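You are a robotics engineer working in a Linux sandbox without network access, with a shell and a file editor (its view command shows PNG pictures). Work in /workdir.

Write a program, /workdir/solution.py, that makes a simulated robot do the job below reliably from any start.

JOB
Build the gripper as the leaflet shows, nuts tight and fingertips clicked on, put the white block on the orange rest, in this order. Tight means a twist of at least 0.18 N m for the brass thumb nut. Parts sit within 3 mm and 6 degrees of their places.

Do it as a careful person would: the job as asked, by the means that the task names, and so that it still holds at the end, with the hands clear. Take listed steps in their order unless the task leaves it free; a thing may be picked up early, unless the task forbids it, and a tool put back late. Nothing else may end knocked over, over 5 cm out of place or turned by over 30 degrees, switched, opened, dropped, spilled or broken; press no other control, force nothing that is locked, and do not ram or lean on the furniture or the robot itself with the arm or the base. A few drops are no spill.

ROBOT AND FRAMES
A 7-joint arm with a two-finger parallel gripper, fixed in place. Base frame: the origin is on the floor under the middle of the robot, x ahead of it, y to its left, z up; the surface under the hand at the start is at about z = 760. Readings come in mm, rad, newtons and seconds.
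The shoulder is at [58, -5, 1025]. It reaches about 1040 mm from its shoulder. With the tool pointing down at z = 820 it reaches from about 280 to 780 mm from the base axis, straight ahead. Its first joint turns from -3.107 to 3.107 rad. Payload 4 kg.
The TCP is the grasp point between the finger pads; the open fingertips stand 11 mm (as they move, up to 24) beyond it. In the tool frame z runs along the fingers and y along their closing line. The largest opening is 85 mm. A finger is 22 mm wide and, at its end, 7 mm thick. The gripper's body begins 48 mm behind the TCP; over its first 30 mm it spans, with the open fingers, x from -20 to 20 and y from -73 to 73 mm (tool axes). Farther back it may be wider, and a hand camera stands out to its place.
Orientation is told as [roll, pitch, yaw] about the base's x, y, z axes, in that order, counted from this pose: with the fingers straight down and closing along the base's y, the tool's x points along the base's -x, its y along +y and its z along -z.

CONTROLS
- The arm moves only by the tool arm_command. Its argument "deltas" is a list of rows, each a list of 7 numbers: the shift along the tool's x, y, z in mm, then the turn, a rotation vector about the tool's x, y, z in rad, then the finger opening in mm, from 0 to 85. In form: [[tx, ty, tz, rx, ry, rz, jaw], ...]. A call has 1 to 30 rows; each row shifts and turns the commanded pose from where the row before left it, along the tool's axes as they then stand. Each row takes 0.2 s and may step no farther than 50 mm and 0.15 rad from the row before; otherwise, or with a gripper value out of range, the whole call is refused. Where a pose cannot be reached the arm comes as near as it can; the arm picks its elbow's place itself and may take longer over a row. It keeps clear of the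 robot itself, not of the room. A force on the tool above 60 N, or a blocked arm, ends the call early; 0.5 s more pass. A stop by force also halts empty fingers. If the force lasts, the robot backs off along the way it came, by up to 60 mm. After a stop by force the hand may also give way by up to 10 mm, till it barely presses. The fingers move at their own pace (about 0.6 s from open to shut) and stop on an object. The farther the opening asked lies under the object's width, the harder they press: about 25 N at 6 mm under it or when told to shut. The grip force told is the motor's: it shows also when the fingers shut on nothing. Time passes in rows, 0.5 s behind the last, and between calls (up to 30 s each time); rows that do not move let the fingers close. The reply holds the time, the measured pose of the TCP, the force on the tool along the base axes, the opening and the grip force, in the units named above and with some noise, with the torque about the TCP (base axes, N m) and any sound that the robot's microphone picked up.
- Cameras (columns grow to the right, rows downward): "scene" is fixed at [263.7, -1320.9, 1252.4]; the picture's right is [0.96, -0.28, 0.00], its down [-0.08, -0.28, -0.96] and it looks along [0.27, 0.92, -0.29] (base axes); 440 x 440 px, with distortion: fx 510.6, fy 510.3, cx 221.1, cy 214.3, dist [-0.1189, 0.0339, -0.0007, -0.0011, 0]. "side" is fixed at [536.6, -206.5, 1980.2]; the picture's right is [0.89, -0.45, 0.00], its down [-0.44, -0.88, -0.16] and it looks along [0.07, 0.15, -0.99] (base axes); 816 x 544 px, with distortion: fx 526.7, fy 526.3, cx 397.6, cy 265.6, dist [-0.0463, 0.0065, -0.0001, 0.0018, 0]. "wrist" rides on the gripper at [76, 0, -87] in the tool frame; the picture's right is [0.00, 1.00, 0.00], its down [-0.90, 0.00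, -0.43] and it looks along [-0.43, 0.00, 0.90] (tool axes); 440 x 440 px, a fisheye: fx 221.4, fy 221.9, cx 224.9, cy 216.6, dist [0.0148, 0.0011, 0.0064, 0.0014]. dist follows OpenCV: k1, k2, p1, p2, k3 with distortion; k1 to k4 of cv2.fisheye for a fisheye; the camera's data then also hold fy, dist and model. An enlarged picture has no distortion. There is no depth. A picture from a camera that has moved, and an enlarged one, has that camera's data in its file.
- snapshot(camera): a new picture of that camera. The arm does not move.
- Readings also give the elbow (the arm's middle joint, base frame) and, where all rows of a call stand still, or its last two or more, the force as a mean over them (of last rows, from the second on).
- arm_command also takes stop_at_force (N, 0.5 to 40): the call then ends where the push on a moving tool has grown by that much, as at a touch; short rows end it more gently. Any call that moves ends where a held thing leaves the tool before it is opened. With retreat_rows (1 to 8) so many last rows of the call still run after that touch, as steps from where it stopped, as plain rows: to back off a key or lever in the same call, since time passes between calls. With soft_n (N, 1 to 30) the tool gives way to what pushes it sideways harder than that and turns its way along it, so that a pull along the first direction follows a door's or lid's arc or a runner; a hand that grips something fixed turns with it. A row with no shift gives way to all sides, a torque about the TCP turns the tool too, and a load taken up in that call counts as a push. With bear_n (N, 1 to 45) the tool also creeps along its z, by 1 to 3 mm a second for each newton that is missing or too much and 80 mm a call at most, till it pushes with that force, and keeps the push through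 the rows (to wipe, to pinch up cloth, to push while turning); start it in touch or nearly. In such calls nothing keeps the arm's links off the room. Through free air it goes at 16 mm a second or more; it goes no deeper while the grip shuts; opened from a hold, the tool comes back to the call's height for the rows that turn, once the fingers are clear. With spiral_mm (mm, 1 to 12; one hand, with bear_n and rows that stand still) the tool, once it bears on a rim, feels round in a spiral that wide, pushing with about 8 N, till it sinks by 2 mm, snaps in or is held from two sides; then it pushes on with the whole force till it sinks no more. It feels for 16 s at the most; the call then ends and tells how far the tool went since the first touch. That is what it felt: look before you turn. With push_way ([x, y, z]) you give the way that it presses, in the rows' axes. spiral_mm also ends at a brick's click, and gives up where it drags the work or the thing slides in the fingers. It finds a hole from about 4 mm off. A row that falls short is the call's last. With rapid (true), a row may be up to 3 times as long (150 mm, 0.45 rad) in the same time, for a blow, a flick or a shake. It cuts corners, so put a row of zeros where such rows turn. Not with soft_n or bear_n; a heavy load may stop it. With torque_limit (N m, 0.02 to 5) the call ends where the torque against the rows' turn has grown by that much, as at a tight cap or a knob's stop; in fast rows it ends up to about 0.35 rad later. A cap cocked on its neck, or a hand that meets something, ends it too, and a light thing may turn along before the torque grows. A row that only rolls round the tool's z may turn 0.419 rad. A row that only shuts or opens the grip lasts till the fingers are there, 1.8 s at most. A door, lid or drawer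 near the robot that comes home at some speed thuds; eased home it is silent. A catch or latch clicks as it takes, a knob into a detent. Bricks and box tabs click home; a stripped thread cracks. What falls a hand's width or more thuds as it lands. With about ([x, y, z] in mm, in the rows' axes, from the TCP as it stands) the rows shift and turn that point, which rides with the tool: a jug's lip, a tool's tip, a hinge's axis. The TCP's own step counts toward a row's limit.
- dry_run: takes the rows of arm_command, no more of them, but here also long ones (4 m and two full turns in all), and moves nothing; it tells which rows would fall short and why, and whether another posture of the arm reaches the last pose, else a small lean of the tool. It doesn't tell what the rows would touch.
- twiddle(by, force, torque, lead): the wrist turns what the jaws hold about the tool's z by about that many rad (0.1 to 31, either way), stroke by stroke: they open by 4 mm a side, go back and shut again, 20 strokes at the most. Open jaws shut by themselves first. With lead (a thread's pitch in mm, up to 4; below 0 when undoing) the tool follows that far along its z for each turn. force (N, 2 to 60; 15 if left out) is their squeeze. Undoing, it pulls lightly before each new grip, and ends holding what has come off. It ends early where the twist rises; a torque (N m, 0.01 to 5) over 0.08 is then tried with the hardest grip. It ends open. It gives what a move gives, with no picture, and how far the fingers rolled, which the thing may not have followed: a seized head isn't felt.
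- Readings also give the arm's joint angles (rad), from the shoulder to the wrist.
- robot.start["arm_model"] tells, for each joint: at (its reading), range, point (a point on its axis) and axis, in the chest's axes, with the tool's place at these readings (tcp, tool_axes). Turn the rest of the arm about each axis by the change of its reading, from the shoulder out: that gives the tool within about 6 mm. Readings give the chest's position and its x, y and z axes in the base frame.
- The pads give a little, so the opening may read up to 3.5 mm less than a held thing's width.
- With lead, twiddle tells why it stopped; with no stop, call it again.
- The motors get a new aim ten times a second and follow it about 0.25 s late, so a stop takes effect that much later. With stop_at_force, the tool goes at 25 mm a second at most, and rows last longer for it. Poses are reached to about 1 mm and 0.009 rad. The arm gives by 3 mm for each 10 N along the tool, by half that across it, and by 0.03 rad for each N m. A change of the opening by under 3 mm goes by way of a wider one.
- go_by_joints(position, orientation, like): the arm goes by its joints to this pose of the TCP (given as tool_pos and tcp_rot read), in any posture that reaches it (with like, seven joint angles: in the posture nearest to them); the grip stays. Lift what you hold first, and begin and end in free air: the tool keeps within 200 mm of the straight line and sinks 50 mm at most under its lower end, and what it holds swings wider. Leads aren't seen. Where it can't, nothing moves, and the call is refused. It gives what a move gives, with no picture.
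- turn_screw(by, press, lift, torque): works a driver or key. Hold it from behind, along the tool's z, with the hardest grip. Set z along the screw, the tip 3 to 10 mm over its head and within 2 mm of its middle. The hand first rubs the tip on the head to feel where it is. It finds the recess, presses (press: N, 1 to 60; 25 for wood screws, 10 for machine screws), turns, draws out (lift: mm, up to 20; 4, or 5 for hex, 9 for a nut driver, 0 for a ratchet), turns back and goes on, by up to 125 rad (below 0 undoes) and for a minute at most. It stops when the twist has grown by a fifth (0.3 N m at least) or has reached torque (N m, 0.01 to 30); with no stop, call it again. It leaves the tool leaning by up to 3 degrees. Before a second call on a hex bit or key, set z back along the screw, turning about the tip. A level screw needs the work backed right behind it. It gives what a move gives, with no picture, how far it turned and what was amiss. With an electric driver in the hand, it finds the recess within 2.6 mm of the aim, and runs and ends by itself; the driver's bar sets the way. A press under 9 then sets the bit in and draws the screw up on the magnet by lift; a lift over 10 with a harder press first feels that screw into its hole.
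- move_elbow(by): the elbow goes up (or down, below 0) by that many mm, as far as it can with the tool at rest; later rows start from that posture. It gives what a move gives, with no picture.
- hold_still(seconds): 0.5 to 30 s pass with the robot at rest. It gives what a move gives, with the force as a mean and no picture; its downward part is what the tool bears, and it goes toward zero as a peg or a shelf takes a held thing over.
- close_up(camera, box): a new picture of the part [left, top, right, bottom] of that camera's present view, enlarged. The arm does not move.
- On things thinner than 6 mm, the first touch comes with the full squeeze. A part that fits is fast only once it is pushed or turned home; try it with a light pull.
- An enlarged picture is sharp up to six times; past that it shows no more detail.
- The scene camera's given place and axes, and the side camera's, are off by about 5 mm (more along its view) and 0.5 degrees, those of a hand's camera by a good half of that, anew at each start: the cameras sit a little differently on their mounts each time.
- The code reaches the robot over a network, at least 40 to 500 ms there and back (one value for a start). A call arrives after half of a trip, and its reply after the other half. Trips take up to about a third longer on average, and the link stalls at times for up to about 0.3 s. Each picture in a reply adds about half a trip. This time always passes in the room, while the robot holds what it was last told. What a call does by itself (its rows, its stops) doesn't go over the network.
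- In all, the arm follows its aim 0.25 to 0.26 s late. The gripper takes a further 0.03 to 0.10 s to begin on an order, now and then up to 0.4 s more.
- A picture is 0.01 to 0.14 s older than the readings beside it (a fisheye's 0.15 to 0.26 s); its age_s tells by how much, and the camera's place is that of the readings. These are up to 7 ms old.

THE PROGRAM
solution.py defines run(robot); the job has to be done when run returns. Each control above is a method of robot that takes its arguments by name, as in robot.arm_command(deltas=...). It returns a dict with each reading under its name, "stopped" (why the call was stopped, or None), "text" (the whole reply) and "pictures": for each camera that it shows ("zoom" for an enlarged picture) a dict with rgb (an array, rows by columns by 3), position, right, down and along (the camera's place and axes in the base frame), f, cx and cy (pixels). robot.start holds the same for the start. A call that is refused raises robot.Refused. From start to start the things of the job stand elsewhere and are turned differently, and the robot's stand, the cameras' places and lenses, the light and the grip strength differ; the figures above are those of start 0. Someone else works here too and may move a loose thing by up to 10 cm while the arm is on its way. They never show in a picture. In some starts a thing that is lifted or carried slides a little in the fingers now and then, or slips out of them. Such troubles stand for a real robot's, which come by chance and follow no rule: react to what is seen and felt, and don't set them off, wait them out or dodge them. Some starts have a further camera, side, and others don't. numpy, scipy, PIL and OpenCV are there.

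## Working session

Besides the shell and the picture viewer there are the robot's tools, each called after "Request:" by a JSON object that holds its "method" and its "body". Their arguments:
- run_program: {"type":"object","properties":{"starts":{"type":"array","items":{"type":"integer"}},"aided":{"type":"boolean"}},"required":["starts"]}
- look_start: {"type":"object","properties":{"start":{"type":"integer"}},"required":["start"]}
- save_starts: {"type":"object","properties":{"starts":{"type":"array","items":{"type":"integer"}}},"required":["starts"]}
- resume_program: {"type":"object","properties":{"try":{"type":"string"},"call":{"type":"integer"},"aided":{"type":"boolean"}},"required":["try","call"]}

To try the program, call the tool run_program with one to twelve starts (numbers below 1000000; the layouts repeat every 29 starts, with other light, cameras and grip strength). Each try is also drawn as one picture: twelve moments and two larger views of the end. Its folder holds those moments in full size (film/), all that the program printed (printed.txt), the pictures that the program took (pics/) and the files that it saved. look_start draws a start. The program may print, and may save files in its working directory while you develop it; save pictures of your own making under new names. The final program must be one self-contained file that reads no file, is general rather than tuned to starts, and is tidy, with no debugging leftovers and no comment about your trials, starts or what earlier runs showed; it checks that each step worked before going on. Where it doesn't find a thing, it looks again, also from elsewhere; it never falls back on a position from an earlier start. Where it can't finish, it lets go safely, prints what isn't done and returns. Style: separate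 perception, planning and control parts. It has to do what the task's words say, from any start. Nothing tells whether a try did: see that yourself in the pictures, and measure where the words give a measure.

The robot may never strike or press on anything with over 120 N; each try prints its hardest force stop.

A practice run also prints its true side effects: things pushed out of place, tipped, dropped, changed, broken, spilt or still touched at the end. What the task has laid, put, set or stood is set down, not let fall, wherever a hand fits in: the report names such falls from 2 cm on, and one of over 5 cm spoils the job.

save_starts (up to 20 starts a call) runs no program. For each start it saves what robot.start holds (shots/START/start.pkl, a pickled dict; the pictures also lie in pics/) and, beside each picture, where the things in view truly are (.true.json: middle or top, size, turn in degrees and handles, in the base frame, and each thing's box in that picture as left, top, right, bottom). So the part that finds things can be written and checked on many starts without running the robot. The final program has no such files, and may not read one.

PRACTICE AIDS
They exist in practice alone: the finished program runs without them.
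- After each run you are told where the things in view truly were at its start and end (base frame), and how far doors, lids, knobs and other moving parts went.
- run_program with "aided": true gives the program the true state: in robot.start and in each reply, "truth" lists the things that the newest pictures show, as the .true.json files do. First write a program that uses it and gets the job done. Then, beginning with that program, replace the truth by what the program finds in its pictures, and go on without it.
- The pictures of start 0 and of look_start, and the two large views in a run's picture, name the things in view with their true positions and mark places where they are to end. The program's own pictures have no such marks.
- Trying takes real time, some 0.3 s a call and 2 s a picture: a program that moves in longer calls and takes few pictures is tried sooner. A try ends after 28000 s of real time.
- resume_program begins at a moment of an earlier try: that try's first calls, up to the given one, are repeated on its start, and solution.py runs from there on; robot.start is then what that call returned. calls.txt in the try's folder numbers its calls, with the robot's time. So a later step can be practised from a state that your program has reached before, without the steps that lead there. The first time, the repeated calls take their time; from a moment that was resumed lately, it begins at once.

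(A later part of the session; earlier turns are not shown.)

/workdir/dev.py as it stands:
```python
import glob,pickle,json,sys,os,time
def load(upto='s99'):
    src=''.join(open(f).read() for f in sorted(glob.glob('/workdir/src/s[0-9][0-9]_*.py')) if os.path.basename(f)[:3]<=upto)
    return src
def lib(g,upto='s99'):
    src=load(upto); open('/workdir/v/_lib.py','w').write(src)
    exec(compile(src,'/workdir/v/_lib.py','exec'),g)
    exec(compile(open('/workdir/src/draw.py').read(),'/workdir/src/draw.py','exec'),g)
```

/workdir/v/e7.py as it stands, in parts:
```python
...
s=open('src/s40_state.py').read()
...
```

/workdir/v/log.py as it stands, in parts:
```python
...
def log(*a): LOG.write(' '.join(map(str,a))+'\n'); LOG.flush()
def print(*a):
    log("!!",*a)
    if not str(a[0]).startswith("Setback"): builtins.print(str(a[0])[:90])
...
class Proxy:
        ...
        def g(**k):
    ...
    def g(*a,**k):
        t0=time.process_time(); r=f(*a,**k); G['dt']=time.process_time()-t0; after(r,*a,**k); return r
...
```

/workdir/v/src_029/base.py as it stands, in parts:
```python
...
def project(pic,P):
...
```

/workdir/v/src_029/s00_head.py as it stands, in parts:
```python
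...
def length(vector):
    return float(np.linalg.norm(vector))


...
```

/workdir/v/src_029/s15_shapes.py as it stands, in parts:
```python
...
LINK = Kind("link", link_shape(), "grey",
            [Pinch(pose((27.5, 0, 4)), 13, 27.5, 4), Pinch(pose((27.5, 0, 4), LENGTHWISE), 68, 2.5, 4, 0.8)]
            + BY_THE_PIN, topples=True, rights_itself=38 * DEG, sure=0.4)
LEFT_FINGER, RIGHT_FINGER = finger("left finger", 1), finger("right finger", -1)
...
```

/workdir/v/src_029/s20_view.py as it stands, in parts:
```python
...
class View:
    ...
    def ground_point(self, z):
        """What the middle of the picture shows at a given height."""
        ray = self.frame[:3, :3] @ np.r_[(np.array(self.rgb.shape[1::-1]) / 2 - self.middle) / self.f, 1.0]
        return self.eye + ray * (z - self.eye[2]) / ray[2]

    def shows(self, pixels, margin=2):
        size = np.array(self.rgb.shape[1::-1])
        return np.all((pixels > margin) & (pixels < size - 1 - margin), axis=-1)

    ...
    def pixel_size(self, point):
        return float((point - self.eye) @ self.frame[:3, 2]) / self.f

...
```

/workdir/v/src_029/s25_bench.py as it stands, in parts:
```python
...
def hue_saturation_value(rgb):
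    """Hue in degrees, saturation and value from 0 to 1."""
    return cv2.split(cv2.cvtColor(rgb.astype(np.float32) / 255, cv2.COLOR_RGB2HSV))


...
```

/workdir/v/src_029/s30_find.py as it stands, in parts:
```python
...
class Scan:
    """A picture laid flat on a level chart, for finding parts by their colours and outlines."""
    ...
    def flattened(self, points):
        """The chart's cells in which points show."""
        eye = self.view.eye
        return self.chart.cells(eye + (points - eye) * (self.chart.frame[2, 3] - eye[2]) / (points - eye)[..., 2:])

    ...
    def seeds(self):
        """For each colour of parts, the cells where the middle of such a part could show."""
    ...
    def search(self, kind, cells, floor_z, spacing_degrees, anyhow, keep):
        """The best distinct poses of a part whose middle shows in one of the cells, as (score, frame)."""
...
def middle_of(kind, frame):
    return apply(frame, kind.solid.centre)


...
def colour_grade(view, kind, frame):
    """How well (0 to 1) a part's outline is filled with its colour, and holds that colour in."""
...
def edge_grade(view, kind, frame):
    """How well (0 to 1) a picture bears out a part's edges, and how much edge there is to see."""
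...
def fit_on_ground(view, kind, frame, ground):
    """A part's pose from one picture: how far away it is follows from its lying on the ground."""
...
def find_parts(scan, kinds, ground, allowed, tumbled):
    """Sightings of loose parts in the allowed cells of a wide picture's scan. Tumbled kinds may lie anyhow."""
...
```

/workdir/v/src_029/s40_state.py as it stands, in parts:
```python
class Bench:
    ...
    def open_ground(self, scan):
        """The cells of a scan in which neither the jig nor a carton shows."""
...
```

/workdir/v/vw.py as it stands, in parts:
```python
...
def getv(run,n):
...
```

```bash
cd /workdir; K=1 N=3 ./py v/vw.py 029_start6 47 48 49 58 67 76; grep -v "^survey" runs/029_start17/log.txt | grep -A48 "DROP" | cut -c1-150
```

```text
  DROP [-183.8   -2.4  106.8]
!! Setback in fitting the gear arm with six teeth: forced.
  inspect v78 g0.11 d[-0.4  0.4  0. ] r[-0.  0. -1.] err[-59.3   2.9   0.7] tilt0
  onjig v80 six g0.33 [ 467.  158.  786.] t110 err[-60.7 -67.6   6.2] tilt0; six g0.27 [ 478.  116.  839.] t101 err[-75.5  15.6  17.4] tilt0
  id v83 six g0.76 [ 527.  226.  781.] t0 err[-0.5  0.4  0.7] tilt0 3s
  to_seat None
  to_mat 0.4(g0.3 s0.1 e0.1) w13 o24/20 lean 0/0 4s
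  confirm v85 d[ 0.  -0.2  0. ] r[-0.  0.  0.] err[-0.7  0.3  0.7] tilt0
  took w12.6 g22
  hand v86 g0.62 d [ 0.1 -0.1  0.1] r [ 0.   0.1 -0.1] err[ 0.1  0.1  0.2] tilt0 aim d[ 0.8  0.2 -0.6] r[-0.3  0.1  0.1]
   #326 arm_com {'stop_at_force': 2.5} z796.2 F [ 0.1 -0.4  0.8] Tz 0.01 w12.6 g22 stopped in row 12: FORCE 
  id v87 six g0.76 [ 519.  296.  781.] t0 err[-0.2  0.3  0.7] tilt0 2s
  to_seat None
  to_mat 0.4(g0.3 s0.1 e0.1) w13 o24/20 lean 0/0 3s
  confirm v89 d[ 0.2 -0.2 -0. ] r[ 0. -0. -0.] err[-0.1  0.5  0.7] tilt0
  took w12.8 g22
  hand v90 g0.52 d [-0.7 -0.1 -0.5] r [-0.  -0.4  0. ] err[-0.5  0.9  0.3] tilt0 aim d[ 0.3  0.1 -0.1] r[-0.1  0.  -0.1]
   #349 arm_com {'stop_at_force': 2.5} z797.2 F [-0.3  0.   0.8] Tz 0.03 w12.8 g22 stopped in row 12: FORCE 
  id v91 six g0.76 [ 520.  295.  781.] t0 err[-0.2  0.1  0.7] tilt0 2s
  to_seat None
  to_mat 0.4(g0.3 s0.1 e0.1) w13 o24/20 lean 0/0 2s
  confirm v93 d[-0.1 -0.2 -0. ] r[ 0.  0. -0.] err[ 0.   0.1  0.7] tilt0
  took w12.8 g22
  hand v94 g0.61 d [-0.4 -0.1 -0.1] r [ 0.  0. -0.] err[-0.3  0.8  0.2] tilt0 aim d[ 0.3 -0.6 -0.4] r[ 0.  0. -0.]
   #372 arm_com {'stop_at_force': 2.5} z796.1 F [-0.1  0.1  0.8] Tz 0.01 w12.8 g22 stopped in row 13: FORCE 
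  id v95 six g0.76 [ 519.  296.  781.] t0 err[-0.8  0.3  0.7] tilt0 2s
  to_seat None
  to_mat 0.4(g0.3 s0.1 e0.1) w13 o24/20 lean 0/0 2s
  confirm v97 d[-0.3 -0.3  0. ] r[-0.  0. -0.] err[-0.4  0.2  0.7] tilt0
  took w12.7 g22
  hand v98 g0.60 d [-0.4 -0.1 -0.1] r [ 0.1  0.   0. ] err[-0.8  1.1  0.8] tilt0 aim d[ 1.2  0.3  0. ] r[-0.1 -0.  -0.2]
   #395 arm_com {'stop_at_force': 2.5} z796.9 F [-0.2 -0.3 -0.9] Tz 0.00 w12.7 g22 stopped in row 12: FORCE 
  id v99 six g0.76 [ 519.  295.  781.] t0 err[-1.1  0.3  0.7] tilt0 1s
  to_seat None
  to_mat 0.4(g0.3 s0.1 e0.1) w13 o24/20 lean 0/0 2s
  confirm v101 d[ 0.  -0.2 -0. ] r[-0.  0. -0.] err[-0.9  0.5  0.7] tilt0
  took w12.4 g22
  hand v102 g0.58 d [-0.5 -0.1 -0.3] r [ 0.  -0.3  0. ] err[-0.5  1.   0.2] tilt0 aim d[ 1.6 -0.3 -0.2] r[-0.2  0.1  0.1]
   #418 arm_com {'stop_at_force': 2.5} z796.6 F [-0.4 -1.2  0.7] Tz -0.03 w12.4 g22 stopped in row 11: FORCE 
!! Setback in fitting the gear arm with six teeth: it cannot be brought to lie well.
  id v103 six g0.76 [ 519.  296.  781.] t0 err[-0.8  1.   0.7] tilt0 2s
  to_seat None
  to_mat 0.4(g0.3 s0.1 e0.1) w13 o24/20 lean 0/0 2s
  confirm v105 d[-0.1  0.1 -0. ] r[ 0. -0.  0.] err[-0.8  0.8  0.7] tilt0
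  took w12.8 g22
  hand v106 g0.59 d [-0.4 -0.1 -0.2] r [ 0.  -0.1 -0.1] err[-0.1  0.2  0.1] tilt0 aim d[ 0.6 -0.4  0.9] r[-0.1  0.  -0.1]
   #441 arm_com {'stop_at_force': 2.5} z796.2 F [-0.6  0.7  1. ] Tz -0.01 w12.8 g22 stopped in row 12: FORCE 
  id v107 six g0.74 [ 519.  296.  781.] t0 err[-0.6  1.   0.7] tilt0 2s
  to_seat None
```

View /workdir/v/a.png

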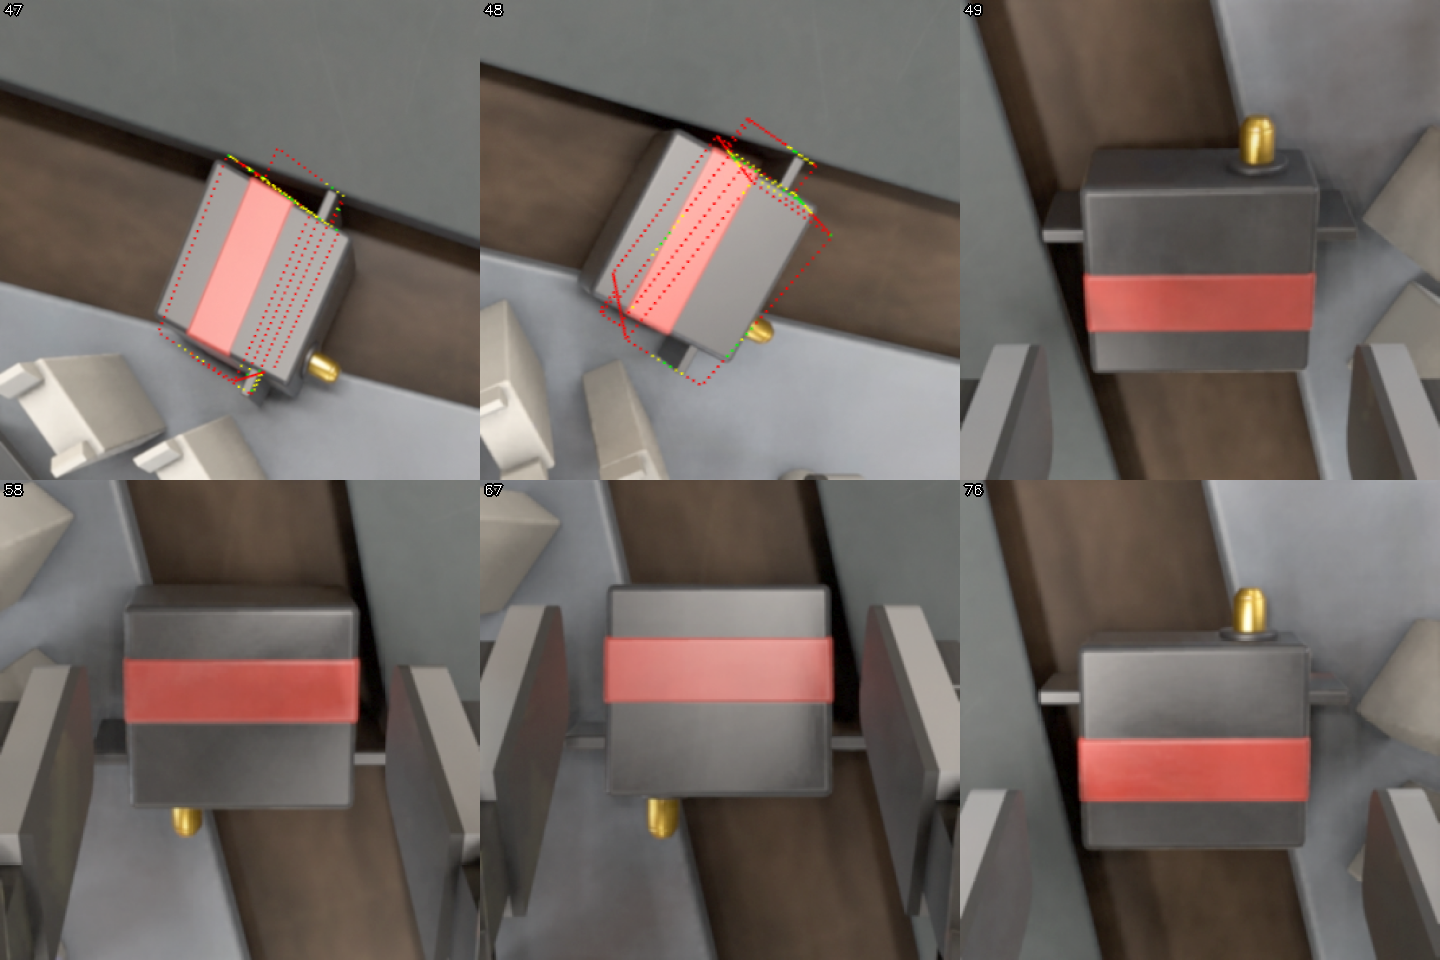

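```bash
cd /workdir; grep -h onjig runs/029*/log.txt | grep -v "^$" | sed 's/err\[/\[/g' | awk '{print}' | cut -c1-100 | grep -v "servo" | head -40; echo; grep -v "^survey" runs/029_start2/log.txt | grep -A62 "DROP" | cut -c1-190
```

```text
  onjig v87 right finger g0.32 [ 426.  120.  780.] t91 [-114.3  105.4  -49. ] tilt0; right finger g0
  onjig v147 
  onjig v216 
  onjig v80 six g0.33 [ 467.  158.  786.] t110 [-60.7 -67.6   6.2] tilt0; six g0.27 [ 478.  116.  83
  onjig v85 link g0.30 [290. -49. 759.] t104 [-136.  -105.4  -64.2] tilt0; link g0.27 [ 358.  166.  
  onjig v96 link g0.27 [ 432.   83.  841.] t88 [  6.2  26.6  17.9] tilt0
  onjig v105 link g0.36 [ 359.  159.  771.] t165 [-66.5 103.2 -51.5] tilt0; link g0.26 [289. -54. 75
  onjig v148 link g0.30 [ 425.   79.  828.] t53 [-1.4 22.6  4.6] tilt0; link g0.25 [ 359.  156.  788
  onjig v181 link g0.30 [290. -49. 760.] t105 [-135.7 -104.8  -63. ] tilt0
  onjig v149 
  onjig v145 spacer g0.56 [574. -21. 778.] t1 [ 0.7  0.2 -1. ] tilt0; spacer g0.34 [ 530.   37.  831
  onjig v73 link g0.39 [ 356.  249.  775.] t22 [ -24.3 -120.9   -4.8] tilt0
  onjig v87 left finger g0.27 [ 444.   74.  809.] t95 [-88.9  42.9  23.9] tilt0; left finger g0.27 [
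  onjig v105 right finger g0.30 [ 358.  221.  805.] t89 [  19.2  137.3   34.3] tilt31; right finger 
  onjig v121 
  onjig v87 spacer g0.53 [377. -20. 770.] t0 [ 0.3  0.1 -0.2] tilt180; spacer g0.31 [ 362.  252.  81
  onjig v103 cover g0.74 [ 442.  206.  825.] t9 [-0.3  0.   0. ] tilt9
  onjig v124 spacer g0.45 [ 535.  301.  835.] t88 [-138.2   54.5   66.5] tilt90; spacer g0.40 [ 489.

  DROP [-401.8  -24.7   53.2]
!! Setback in fitting the link: forced.
  id v53 link g0.10 [ 338.  445.  781.] t180 err[-142.2    7.2    0.7] tilt0 2s
  id v55 link g0.32 [ 420. -189.  781.] t0 err[  -6.5 -244.8  -42.3] tilt0 2s
  id v57 left finger g0.71 [ 497. -212.  779.] t0 err[ 0.4 -0.6  0.6] tilt0 2s
  id v59 link g0.26 [308. -76. 781.] t104 err[-118.3 -131.7  -42.1] tilt0 2s
  id v61 link g0.30 [ 356.  171.  773.] t37 err[-70.2 114.5 -49.7] tilt0 2s
  id v63 link g0.03 [ 270.  386.  762.] t90 err[-209.5  -51.9  -17.9] tilt0 2s
  id v65 link g0.15 [ 283. -373.  765.] t90 err[-142.7 -429.2  -58.1] tilt0 2s
  id v67 link g0.19 [291. -47. 760.] t108 err[-135.5 -103.   -62.8] tilt0 3s
   #295 refused go_by_joints it found no way there; nothing moved
     from [ 118.8 -377.  1049.8] [ -0.2   0.2 164.2] [-79.3  10.6   2.7  94.   -0.8  75.6  66.4] to [ 229.9  -78.5 1054.3] [ -0.6  -5.  164.2] [-24.5 -12.5   0.  116.    0.2  81.5   8.6]
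   #297 arm_com {} z1054.5 F [ 0.7 -0.2  0. ] Tz 0.00 w85.3 g0  {'out of reach, approached as far as the arm can': "row 1 (row 1: the arm would meet the robot's body; short by 5.0 mm and 0.0
   #299 refused go_by_joints it found no way there; nothing moved
     from [ 232.1  -83.6 1054.6] [ -0.6  -4.6 164.1] [-37.8 -12.2  -9.1 115.4  -1.4  81.3  13.4] to [ 221.  -126.9 1050.2] [   0.     0.  -135.9] [-38.2 -13.8   0.  117.4   0.   76.3  82.3]
   #300 arm_com {} z1054.6 F [-0.2  0.2 -0.2] Tz -0.01 w85.3 g0  {'out of reach, approached as far as the arm can': "row 3 (row 3: the arm would meet the robot's body; short by 5.0 mm and 0.
  id v77 link g0.36 [ 360.  162.  774.] t19 err[-66.4 106.1 -48.9] tilt0 2s
  id v79 link g0.21 [ 346.  124.  771.] t158 err[-79.6  67.9 -52.5] tilt0 3s
  to_seat None
  to_mat 3.6(g1.6 s1.1 e1.0) w6 o17/13 lean 10/15 21s
  sidestep [ 0.  0.  0.]
!! Setback in fitting the link: it is no longer where it was seen.
  inspect v83 g0.12 d[ 0.3 -0.7 -0. ] r[ 0.  -0.   1.4] err[-52.4  15.   -0.3] tilt0
  onjig v85 link g0.30 [290. -49. 759.] t104 err[-136.  -105.4  -64.2] tilt0; link g0.27 [ 358.  166.  771.] t159 err[-68.2 109.6 -51.7] tilt0
  id v88 link g0.18 [ 338.  451.  789.] t152 err[-142.1   12.7    9.3] tilt0 2s
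  id v90 link g0.36 [ 357.  165.  775.] t17 err[-69.1 108.6 -47.7] tilt0 2s
  to_seat None
  to_mat 2.4(g1.4 s0.6 e0.4) w6 o17/13 lean 17/0 8s
  sidestep [ 0.  0.  0.]
!! Setback in fitting the link: it is no longer where it was seen.
  inspect v94 g0.13 d[ 0.5 -1.  -0. ] r[ 0.  -0.   1.2] err[-52.7  15.2  -0.3] tilt0
  onjig v96 link g0.27 [ 432.   83.  841.] t88 err[  6.2  26.6  17.9] tilt0
  id v99 link g0.38 [ 360.  162.  774.] t19 err[-66.5 106.3 -48.6] tilt0 2s
  to_seat None
  to_mat 3.9(g1.7 s1.3 e0.8) w6 o17/13 lean 4/15 20s
  sidestep [ 0.  0.  0.]
!! Setback in fitting the link: it is no longer where it was seen.
  inspect v103 g0.13 d[ 0.5 -0.9 -0. ] r[ 0.  -0.   1.2] err[-52.6  15.1  -0.3] tilt0
  onjig v105 link g0.36 [ 359.  159.  771.] t165 err[-66.5 103.2 -51.5] tilt0; link g0.26 [289. -54. 758.] t105 err[-137.4 -110.3  -64.6] tilt0
  id v108 link g0.14 [ 251.  168.  767.] t90 err[-174.6  112.2  -56.3] tilt0 1s
  id v110 link g0.18 [ 283. -104.  757.] t105 err[-142.9 -159.5  -65.6] tilt0 2s
  id v112 left finger g0.72 [ 498. -212.  779.] t0 err[ 0.5 -0.6  0.6] tilt0 2s
  id v114 link g0.21 [ 617.  440.  758.] t180 err[137.3   1.9 -21.7] tilt0 2s
  id v116 link g0.34 [ 360.  164.  775.] t17 err[-66.4 108.3 -48. ] tilt0 2s
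  id v118 link g0.12 [ 279.   99.  771.] t85 err[-146.6   42.9  -52.3] tilt0 2s
  id v120 link g0.19 [ 273. -178.  779.] t70 err[-152.5 -234.   -44.3] tilt0 3s
  id v122 link g0.09 [ 269.  160.  786.] t96 err[-157.1  103.8  -36.7] tilt0 2s
   #475 refused go_by_joints it found no way there; nothing moved
     from [ 118.7 -376.1 1049.7] [   0.1    0.   164.3] [-78.4  10.4   3.5  94.3  -0.6  75.3  66.2] to [ 229.9  -78.5 1054.3] [ -0.6  -5.  164.2] [-24.5 -12.5   0.  116.    0.2  81.5   8.6]
   #477 arm_com {} z1055.8 F [-1.4  0.6 -0.5] Tz -0.02 w85.3 g0  {'out of reach, approached as far as the arm can': "row 1 (row 1: the arm would meet the robot's body; short by 7.0 mm and 0.
   #479 refused go_by_joints it found no way there; nothing moved
     from [ 232.2  -85.1 1055.8] [ -0.7  -4.5 164.4] [-35.2 -12.2  -6.7 115.3  -1.1  81.4  13.3] to [ 221.  -126.9 1050.2] [   0.     0.  -135.9] [-38.2 -13.8   0.  117.4   0.   76.3  82.3]
   #480 arm_com {} z1053.8 F [-0.2  0.2  0.1] Tz 0.00 w85.3 g0  {'out of reach, approached as far as the arm can': "row 3 (row 3: the arm would meet the robot's body; short by 4.0 mm and 0.0
  id v132 link g0.32 [ 419. -189.  771.] t180 err[  -7.  -244.8  -52.4] tilt0 2s
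  id v134 link g0.11 [ 329.  458.  794.] t152 err[-150.5   20.1   14. ] tilt0 2s
  id v136 link g0.06 [636. -48. 771.] t180 err[ 209.6 -103.7  -52.3] tilt0 2s
  id v138 link g0.14 [ 245.  212.  800.] t90 err[-181.1  156.   -23.3] tilt0 2s
  id v140 left finger g0.72 [ 497. -212.  779.] t0 err[ 0.5 -0.5  0.6] tilt0 2s
  id v142 link g0.32 [ 362.  172.  776.] t75 err[-64.1 116.1 -47.2] tilt0 3s
  id v144 link g0.05 [ 273.  384.  755.] t102 err[-207.2  -54.4  -25.1] tilt0 3s
  id v146 right finger g0.74 [ 423. -211.  779.] t0 err[ 0.  -0.4  0.6] tilt0 2s
  onjig v148 link g0.30 [ 425.   79.  828.] t53 err[-1.4 22.6  4.6] tilt0; link g0.25 [ 359.  156.  788.] t161 err[-67.1 100.3 -34.8] tilt0
  id v151 link g0.13 [315. -85. 767.] t90 err[-110.9 -141.2  -56.2] tilt0 2s
```

```bash
cd /workdir; grep -v "^survey" runs/029_start2/log.txt | grep -A130 "DROP" | tail -68 | grep -v "id v.* g0.[012]\|refused\|from \[\|out of reach" | cut -c1-190 | head -36; K=1 N=4 ./py v/vw.py 029_start2 52 53r 54r 77 78 88r 89r 75
```

```text
  id v175 link g0.37 [ 360.  162.  774.] t19 err[-66.3 106.1 -48.7] tilt0 1s
  to_seat None
  to_mat 3.7(g1.8 s1.4 e0.5) w6 o13/13 lean 16/8 25s
  sidestep [ 0.  0.  0.]
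  confirm v177 d[ 0.1 -1.   0.3] r[-0.   0.1  0.3] err[-65.3 105.9 -48.7] tilt0
!! Setback in fitting the link: the fingers did not get a good hold of it.
  inspect v179 g0.12 d[ 0.3 -0.9 -0. ] r[ 0.  -0.   1.2] err[-52.5  15.2  -0.3] tilt0
  onjig v181 link g0.30 [290. -49. 760.] t105 err[-135.7 -104.8  -63. ] tilt0
  id v192 left finger g0.73 [ 498. -211.  779.] t0 err[ 0.5 -0.3  0.6] tilt0 1s
  id v196 link g0.52 [ 481.  437.  781.] t0 err[ 0.6 -0.6  0.7] tilt0 1s
  to_seat 1.6(g0.8 s0.0 e0.8) w13 o24/20 lean 0/0 0s
  confirm v198 d[-0.4 -0.3 -0. ] r[-0.   0.  -0.2] err[ 0.5 -1.1  0.7] tilt0
  took w12.7 g36
  hand v199 g0.59 d [ 0.2  0.2  0.2] r [-0.1  0.   0.3] err[ 0.3 -0.6 -0.1] tilt0 aim d[ 0.  -0.5 -0.5] r[ 0.  -0.3  0.3]
  steer [-0.2  0.2 -0.5]
   #707 arm_com {'stop_at_force': 5} z839.5 F [-0.3  0.9  0.4] Tz 0.00 w12.7 g36 stopped in row 14: FORCE 
  slide [-0.5  0.5 -0. ] F [ 0.   2.5  0.2]
  hand v200 g0.71 d [ 0.   0.   0.1] r [-0.1 -0.1 -0. ] err[ 0.6 -0.5 -0.6] tilt0 aim d[-0.1 -0.3  0.1] r[ 0.1 -0.1  0.2]
  inspect v201 g0.66 d[ 0.4  0.4  0. ] r[-0.  0.  0.] err[ 0.1 -0.9 -0.3] tilt0
STEP 5 left finger call 718 clock 1562 real 2425 cpu 375
  id v203 right finger g0.72 [ 423. -211.  779.] t0 err[-0.1 -0.4  0.6] tilt0 2s
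  to_seat 0.8(g0.4 s0.2 e0.3) w15 o22/22 lean 0/0 2s
  confirm v205 d[ 0.2 -0.1 -0. ] r[ 0.  -0.   0.1] err[ 0.4 -0.5  0.5] tilt0
  took w14.8 g36
  hand v206 g0.64 d [ 0.1  0.1  0.1] r [ 0.   0.2  0.2] err[-0.  -0.6 -0.4] tilt0 aim d[-0.4 -0.  -0.2] r[ 0.  -0.2 -0.3]
  steer [-0.1  0.2 -0.2]
  slide [ 0.6 -0.2 -0.2] F [-0.6  0.   3.1]
  hand v207 g0.66 d [ 0.  -0.  -0.1] r [ 0.  -0.2  0. ] err[-0.1 -1.2 -0.6] tilt0 aim d[-0.2  1.1 -1.3] r[-0.  -0.1 -0.1]
  inspect v208 g0.69 d[ 0.4  1.  -0. ] r[ 0.   0.  -0.1] err[ 0.  -1.1 -0.4] tilt0
STEP 6 right finger call 746 clock 1614 real 2503 cpu 382
  to_seat 0.7(g0.6 s0.0 e0.1) w15 o26/22 lean 0/0 1s
  confirm v210 d[-0. -0. -0.] r[-0.  -0.   0.1] err[-0.1 -0.3  0.5] tilt0
  took w14.9 g36
  hand v211 g0.74 d [-0.2  0.3 -0. ] r [-0.   0.1  0.2] err[-0.3 -0.2  0.5] tilt0 aim d[ 0.6 -0.   0.1] r[-0.1  0.1 -0.3]
  steer [ 0.1 -0.  -0.3]
   #760 arm_com {'stop_at_force': 5} z846.2 F [-0.8  0.4 -1. ] Tz -0.01 w14.9 g36 stopped in row 14: FORCE 
```

View /workdir/v/a.png

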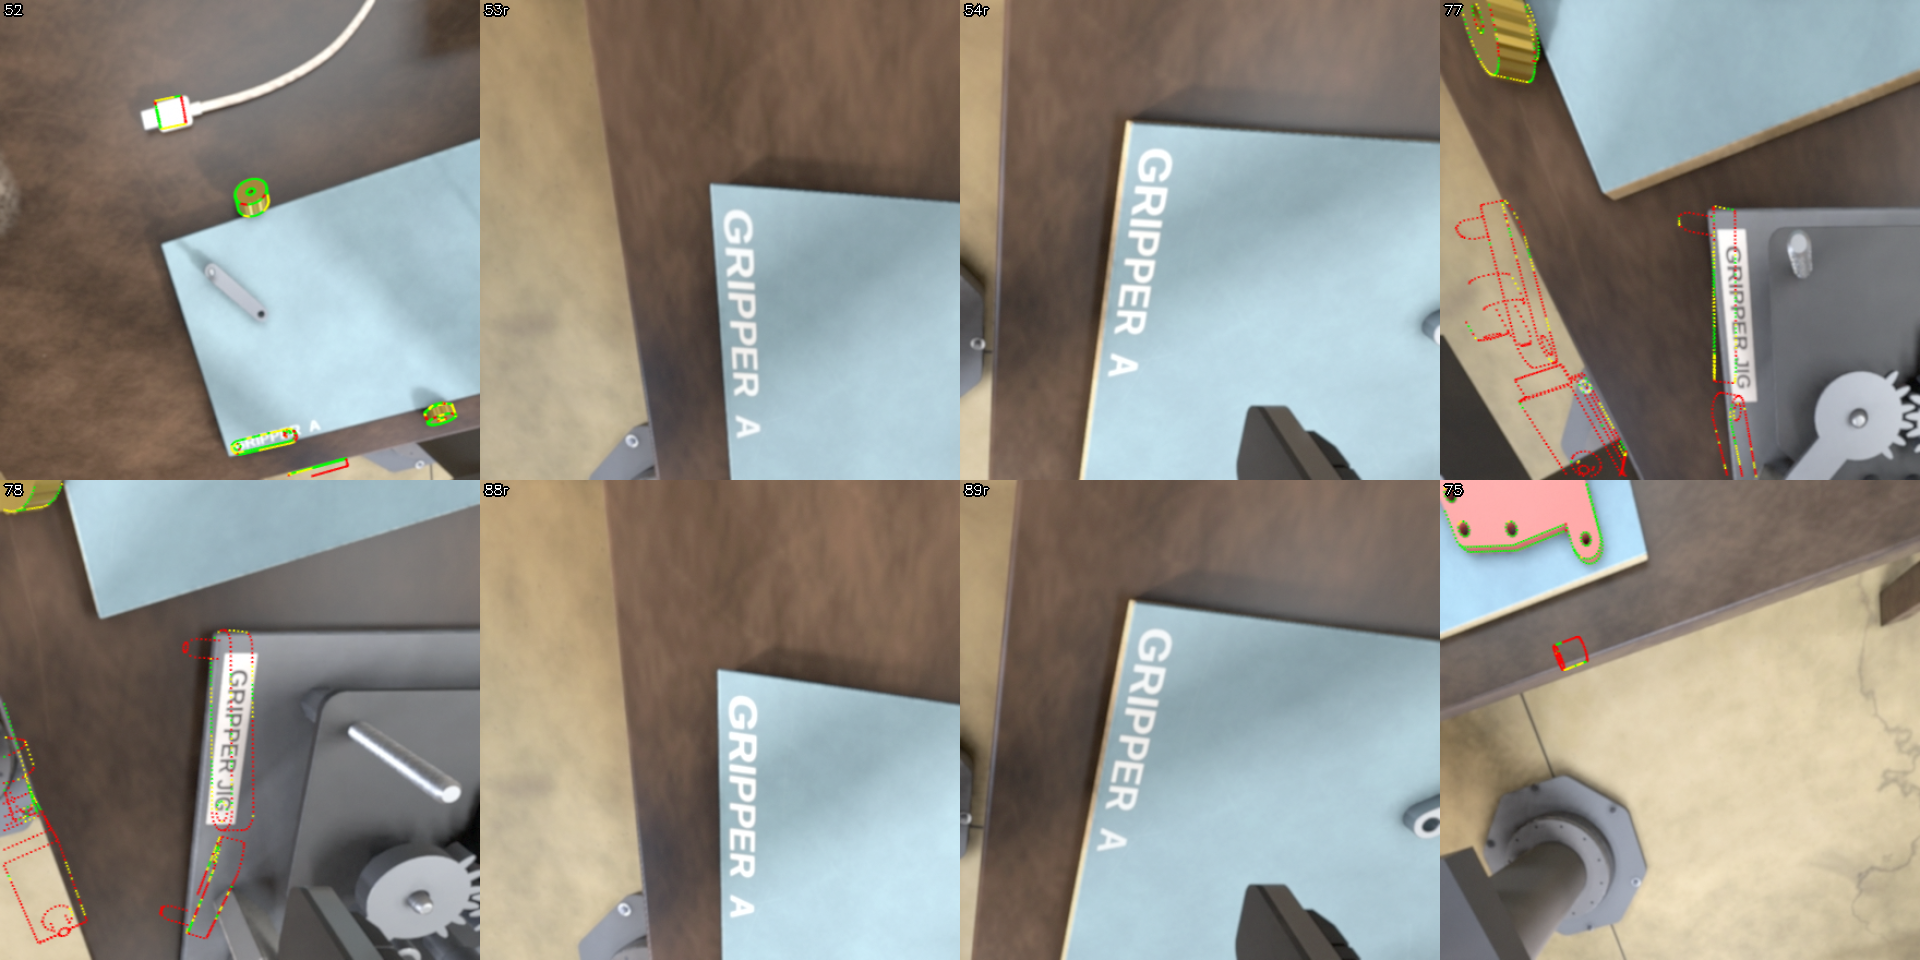

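```bash
cd /workdir; cat > v/m2.py <<'E'
from vw import *
v=getv('029_start2',52); B=v.B
scan=Scan(v,v.ground_point(772),250); c=np.rint(scan.flattened(np.array([480.5,437.6,776]))).astype(int); print(c)
win=np.s_[c[1]-45:c[1]+45,c[0]-45:c[0]+45]
print(scan.rgb[c[1],c[0]],scan.rgb[c[1]+20,c[0]-20],scan.rgb[c[1]-20,c[0]+20],[x[0,0] for x in hue_saturation_value(scan.rgb[c[1],c[0]][None,None])],scan.seeds['grey'][win].sum())
for kinds in ([LINK],[LINK,LEFT_FINGER,RIGHT_FINGER]):
  print([(s.kind.name,round(s.grade,2),middle_of(s.kind,s.frame).round()) for s in find_parts(scan,kinds,B.ground,B.open_ground(scan),[LINK])])
a=scan.rgb[win]; b=a.copy(); b[scan.seeds['grey'][win]]=(255,0,0); cv2.imwrite('v/a.png',cv2.resize(np.hstack([a,b])[...,::-1],None,fx=5,fy=5))
import re,collections
T=collections.defaultdict(list);F=collections.defaultdict(list)
for f in glob.glob('runs/02[579]*/log.txt'):
    for l in open(f):
        m=re.match(r'  id v(\d+) (.*) g([\d.]+) \[(.*)\] t(\d+) err\[(.*)\]',l)
        if m:
            e=length([float(x) for x in m[6].split()]); (T if e<6 else F)[m[2]].append((float(m[3]),f.split('/')[1][1:].replace('_start','s')+':'+m[1]))
for k in T: print(k,len(T[k]),'TRUE',[g for g,_ in sorted(T[k])[:7]],sorted(T[k])[0][1],'FALSE',[g for g,_ in sorted(F[k])[::-1][:7]],F[k] and sorted(F[k])[-1][1])
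E
./py v/m2.py
```

```text
[210 264]
[172 178 191] [178 218 232] [174 212 228] [np.float32(221.05266), np.float32(0.09947642), np.float32(0.7490196)] 973
[('link', np.float64(0.47), array([341., 445., 781.])), ('link', np.float64(0.32), array([611., 440., 772.]))]
[('link', np.float64(0.47), array([341., 445., 781.])), ('link', np.float64(0.32), array([611., 440., 772.]))]
servo 83 TRUE [0.39, 0.4, 0.4, 0.41, 0.42, 0.43, 0.43] 27s26:18 FALSE [0.66, 0.66, 0.66, 0.65, 0.65, 0.64, 0.64] 27s28:136
seven 51 TRUE [0.44, 0.45, 0.57, 0.58, 0.6, 0.6, 0.64] 29s28:72 FALSE [0.2, 0.13] 29s28:70
six 96 TRUE [0.52, 0.54, 0.6, 0.6, 0.62, 0.65, 0.67] 27s18:39 FALSE [0.26, 0.21] 25s17:39
link 99 TRUE [0.46, 0.5, 0.51, 0.51, 0.52, 0.52, 0.53] 29s2:23 FALSE [0.38, 0.37, 0.36, 0.36, 0.36, 0.34, 0.34] 29s2:99
thumb nut 93 TRUE [0.58, 0.59, 0.6, 0.61, 0.62, 0.62, 0.62] 29s0:223 FALSE [0.37, 0.37, 0.35, 0.22, 0.2, 0.17, 0.16] 29s26:21
left finger 56 TRUE [0.62, 0.68, 0.7, 0.7, 0.71, 0.71, 0.71] 27s14:90 FALSE [0.33, 0.29, 0.25, 0.25, 0.25, 0.2, 0.2] 27s26:412
right finger 64 TRUE [0.57, 0.64, 0.66, 0.67, 0.67, 0.69, 0.69] 25s15:100 FALSE [0.29, 0.28, 0.22, 0.18, 0.17, 0.16, 0.14] 27s26:156
spacer 95 TRUE [0.64, 0.67, 0.67, 0.68, 0.68, 0.69, 0.69] 27s14:123 FALSE [0.48, 0.46, 0.45, 0.45, 0.44, 0.43, 0.42] 25s15:109
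cover 35 TRUE [0.79, 0.8, 0.81, 0.82, 0.82, 0.82, 0.83] 29s28:157 FALSE [] []
fingertip 80 TRUE [0.54, 0.55, 0.55, 0.58, 0.59, 0.6, 0.6] 25s17:183 FALSE [0.41, 0.34, 0.31, 0.28, 0.25, 0.23, 0.22] 27s21:96
```

View /workdir/v/a.png

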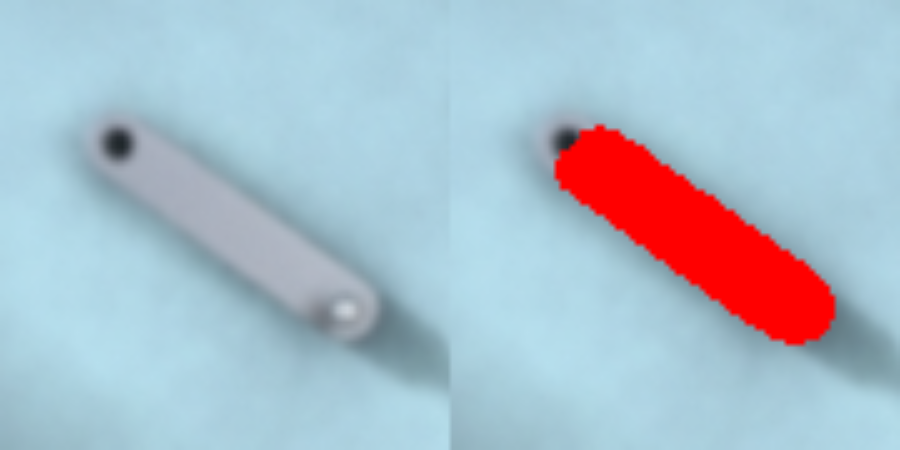

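```bash
cd /workdir; cat > v/m3.py <<'E'
from vw import *
P=np.array([480.5,437.6,780])
for n in [52]+list(range(69,77))+list(range(124,132))+list(range(183,192)):
    v=getv('029_start2',n); B=v.B
    if not v.shows(v.project(P),20) or v.pixel_size(P)<0.4: continue
    scan=Scan(v,v.ground_point(772),250); c=np.rint(scan.flattened(P)).astype(int)
    cells=np.argwhere((scan.seeds['grey']&scan.known)[::3,::3])[:,::-1]*3; cells=cells[np.linalg.norm(cells-c,axis=1)<30]
    if not len(cells): print(n,'no seeds'); continue
    out=[]
    for score,f in scan.search(LINK,cells,770,28,True,3):
        f=fit_on_ground(v,LINK,f,B.ground); out.append('%.2f e%.2f c%.2f %s'%(score,edge_grade(v,LINK,f)[0],colour_grade(v,LINK,f),(middle_of(LINK,f)-P).round()))
    print(n,'%.2f'%v.pixel_size(P),out)
E
./py v/m3.py
```

```text
52 0.95 ['0.57 e0.47 c0.47 [3. 1. 5.]', '0.54 e0.38 c0.45 [4. 2. 1.]', '0.53 e0.42 c0.42 [-3.  3. 11.]']
70 0.90 ['0.60 e0.49 c0.44 [1. 1. 4.]', '0.59 e0.51 c0.57 [-2.  3.  7.]', '0.56 e0.48 c0.83 [-3.  4.  2.]']
125 0.90 ['0.60 e0.52 c0.46 [-2.  3.  7.]', '0.57 e0.45 c0.88 [-1.  6. 10.]', '0.56 e0.49 c0.44 [-0. -1. -3.]']
```

```bash
cd /workdir; f(){ grep -v "^survey" runs/029_start$1/log.txt | sed -n "/^STEP $2 /,/^STEP $(($2+1)) /p" | grep -v "id v.* g0.[012]\|refused\|from \[\|out of reach\|steer" | cut -c1-150; echo; }; f 0 1 | head -30; f 0 11 | head -40; f 28 9 | head -30
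```

```text
STEP 1 seven call 97 clock 200 real 399 cpu 41
  id v26 seven g0.76 [ 628.  506.  777.] t11 err[-0.2  0.2  0.3] tilt12 3s
  to_seat 1.8(g0.5 s0.3 e1.1) w13 o24/20 lean 9/15 2s
  confirm v28 d[-0.1  0.2  0. ] r[-0. -0. -0.] err[-0.   0.1  0.4] tilt12
  took w13.0 g24
  DROP [-400.4  153.5   62.4]
!! Setback in fitting the gear arm with seven teeth: forced.
  id v30 seven g0.72 [ 669.  419.  765.] t170 err[ 0.3  0.1  0. ] tilt170 2s
  id v32 spacer g0.45 [ 715.  450.  766.] t89 err[222.  778.5 -14.1] tilt0 1s
  to_seat None
  to_mat 2.4(g0.0 s0.6 e1.7) w13 o24/20 lean 57/51 1s
  confirm v34 d[ 1.4 -0.2  0.3] r[-0.  0.  0.] err[-0.6 -1.1  0. ] tilt170
  took w12.5 g25
  hand v35 g0.61 d [ 0.4  0.1  0.5] r [-0.  -0.2 -0. ] err[-0.3 -1.7 -0.5] tilt62 aim d[-0.9 -0.3  0.5] r[ 0.   0.1 -0.1]
   #145 arm_com {'stop_at_force': 2.5} z832.2 F [ 1.5 -0.2 -0.3] Tz 0.03 w12.5 g25 stopped in row 12: FORCE 
  id v36 seven g0.65 [ 486. -271.  781.] t0 err[ 0.5  0.5  0.6] tilt0 1s
  id v38 spacer g0.74 [ 493. -329.  780.] t0 err[-0.2  0.  -0.1] tilt0 1s
  to_seat 0.4(g0.3 s0.1 e0.0) w13 o24/20 lean 0/0 0s
  confirm v40 d[ 0.1  0.1 -0. ] r[ 0. -0. -0.] err[ 0.6  0.3  0.6] tilt0
  took w12.9 g24
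  hand v41 g0.74 d [ 0.   0.2 -0. ] r [ 0.  -0.1  0.1] err[-0.2  0.6  0.6] tilt0 aim d[ 0.3 -0.1 -0.9] r[ 0.1 -0.  -0.1]
  slide [ 0.1 -0.4 -0.2] F [-0.4  0.3  3.6]
  hand v42 g0.75 d [ 0.  0.  0.] r [ 0.  -0.   0.1] err[-0.4 -0.2  0.5] tilt0 aim d[ 0.1 -0.  -1.9] r[ 0.1 -0.1 -0. ]
  inspect v43 g0.74 d[ 0.4  0.   0. ] r[ 0.   0.  -0.1] err[-0.2 -0.4  0.7] tilt0
STEP 2 six call 183 clock 382 real 633 cpu 59

STEP 11 thumb nut call 578 clock 1213 real 2054 cpu 244
  id v137 thumb nut g0.74 [ 644.  238.  772.] t50 err[ 0.6 -0.   0.3] tilt50 1s
  to_seat 2.8(g0.0 s0.2 e2.6) w26 o36/32 lean 13/38 0s
  to_mat 0.8(g0.0 s0.2 e0.6) w26 o36/32 lean 13/25 0s
  confirm v139 d[ 0.1  0.1 -0.1] r[-0.2  0.2  0.2] err[ 0.5  0.1  0.3] tilt50
  took w25.3 g25
  hand v140 g0.78 d [-0.2  0.1  0. ] r [ 0. -0.  0.] err[ 0.1 -0.2  0.1] tilt11 aim d[ 0.   0.2 -0.3] r[-0.1 -0.  -0.1]
   #598 arm_com {'stop_at_force': 2.5} z800.2 F [ 0.4 -0.8  0.6] Tz -0.01 w25.3 g25 stopped in row 13: FORCE 
  id v141 thumb nut g0.62 [ 569.  294.  778.] t0 err[-0.1 -0.3  0.7] tilt0 1s
  to_seat 0.0(g0.0 s0.0 e0.0) w26 o36/32 lean 0/0 0s
  confirm v143 d[ 0.6 -0.3  0. ] r[-0.   0.  -0.4] err[-0.3  0.3  0.7] tilt0
  took w25.8 g25
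  DROP [-182.    25.7  101.5]
!! Setback in fitting the thumb nut: forced.
  inspect v145 g0.15 d[ 1.2 -0.4  0. ] r[ 0.   0.  -7.2] err[-73.6  -2.   -6.3] tilt0
  onjig v147 
  id v150 thumb nut g0.62 [ 520.  184.  774.] t143 err[ 0.4  0.3  0.1] tilt142 1s
  to_seat None
  to_mat None
  drag (array([-158.1,   25.9,   48.1]), array([-47.8,  -4.2,  -0. ])) 8s
   #649 arm_com {'stop_at_force': 3} z807.8 F [ 0.  -0.2  1.6] Tz 0.00 w0.2 g20 stopped in row 24: FORCE 
  id v164 thumb nut g0.65 [ 521.  184.  774.] t143 err[ 0.7  0.4  0.1] tilt143 1s
  to_seat None
  to_mat None
  drag (array([-158.2,   25.3,   48.1]), array([-47.6,   5.8,  -0. ])) 10s
   #703 arm_com {'stop_at_force': 3} z807.5 F [-0.2  0.1  0.9] Tz 0.01 w0.2 g14 stopped in row 24: FORCE 
  id v168 thumb nut g0.35 [ 716.  450.  765.] t93 err[194.7 266.5  -8.9] tilt143 1s
  id v180 thumb nut g0.63 [ 521.  184.  774.] t143 err[-0.1  0.5  0.2] tilt143 2s
  to_seat None
  to_mat None
  drag (array([-168.2,   30.1,   40.6]), array([-47.6,   5.8,  -0. ])) 9s
   #763 arm_com {'stop_at_force': 3} z802.0 F [ 0.   1.4  0.7] Tz 0.02 w0.0 g15 stopped in row 24: FORCE 
  id v186 thumb nut g0.37 [ 716.  450.  766.] t93 err[194.8 266.4  -8.3] tilt143 1s
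  id v196 thumb nut g0.59 [ 521.  185.  774.] t145 err[ 0.1  0.5 -0.2] tilt143 1s
  to_seat None
  to_mat None
  drag (array([-157.9,   25.4,   47.7]), array([-47.8,  -4.2,  -0. ])) 10s
   #823 arm_com {'stop_at_force': 3} z807.5 F [-0.3 -0.3  0.1] Tz 0.00 w0.2 g21 stopped in row 24: FORCE 
  id v210 thumb nut g0.64 [ 528.  198.  773.] t90 err[-0.2  0.5 -0.1] tilt90 1s
  to_seat None
STEP 9 cover call 614 clock 1353 real 2080 cpu 184
  to_seat 0.5(g0.5 s0.0 e0.0) w52 o63/59 lean 0/0 1s
  confirm v155 d[ 0.2 -0.1  0. ] r[ 0. -0. -0.] err[-0.5  0.2  0.1] tilt0
   #618 arm_com {'stop_at_force': 4} z798.2 F [-0.4  1.1  2.2] Tz -0.01 w63.1 g0 stopped in row 14: FORCE 
!! Setback in fitting the cover: the fingers did not get a good hold of it.
  id v157 cover g0.79 [ 496. -317.  774.] t0 err[-0.5  0.4  0. ] tilt0 2s
  to_seat 0.6(g0.5 s0.0 e0.0) w52 o63/59 lean 0/0 0s
  confirm v159 d[-0.2  0.   0.1] r[ 0.  0.  0.] err[-0.3  0.4  0.1] tilt0
  took w52.0 g30
  hand v160 g0.85 d [ 0.4 -0.  -0.1] r [-0.  0. -0.] err[-0.2  0.2  0. ] tilt0 aim d[-0.1  0.3  0.3] r[ 0.  -0.1 -0. ]
   #646 arm_com {'stop_at_force': 5} z843.7 F [ 0.4  0.7 -0.7] Tz -0.03 w52.0 g30 stopped in row 23: FORCE 
  slide [-0.6 -0.2  0.5] F [ 0.7  0.6 -0.3]
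  hand v161 g0.86 d [ 0.1 -0.  -0.1] r [-0.  -0.1 -0. ] err[ 0.1  0.6  0.7] tilt0 aim d[-0.4  0.5  0.1] r[ 0.1 -0.1 -0. ]
  inspect v162 g0.75 d[-0.3 -0.9  0. ] r[-0.   0.   0.1] err[ 0.1  0.7  0.2] tilt0
STEP 10 thumb nut call 657 clock 1442 real 2196 cpu 191
```

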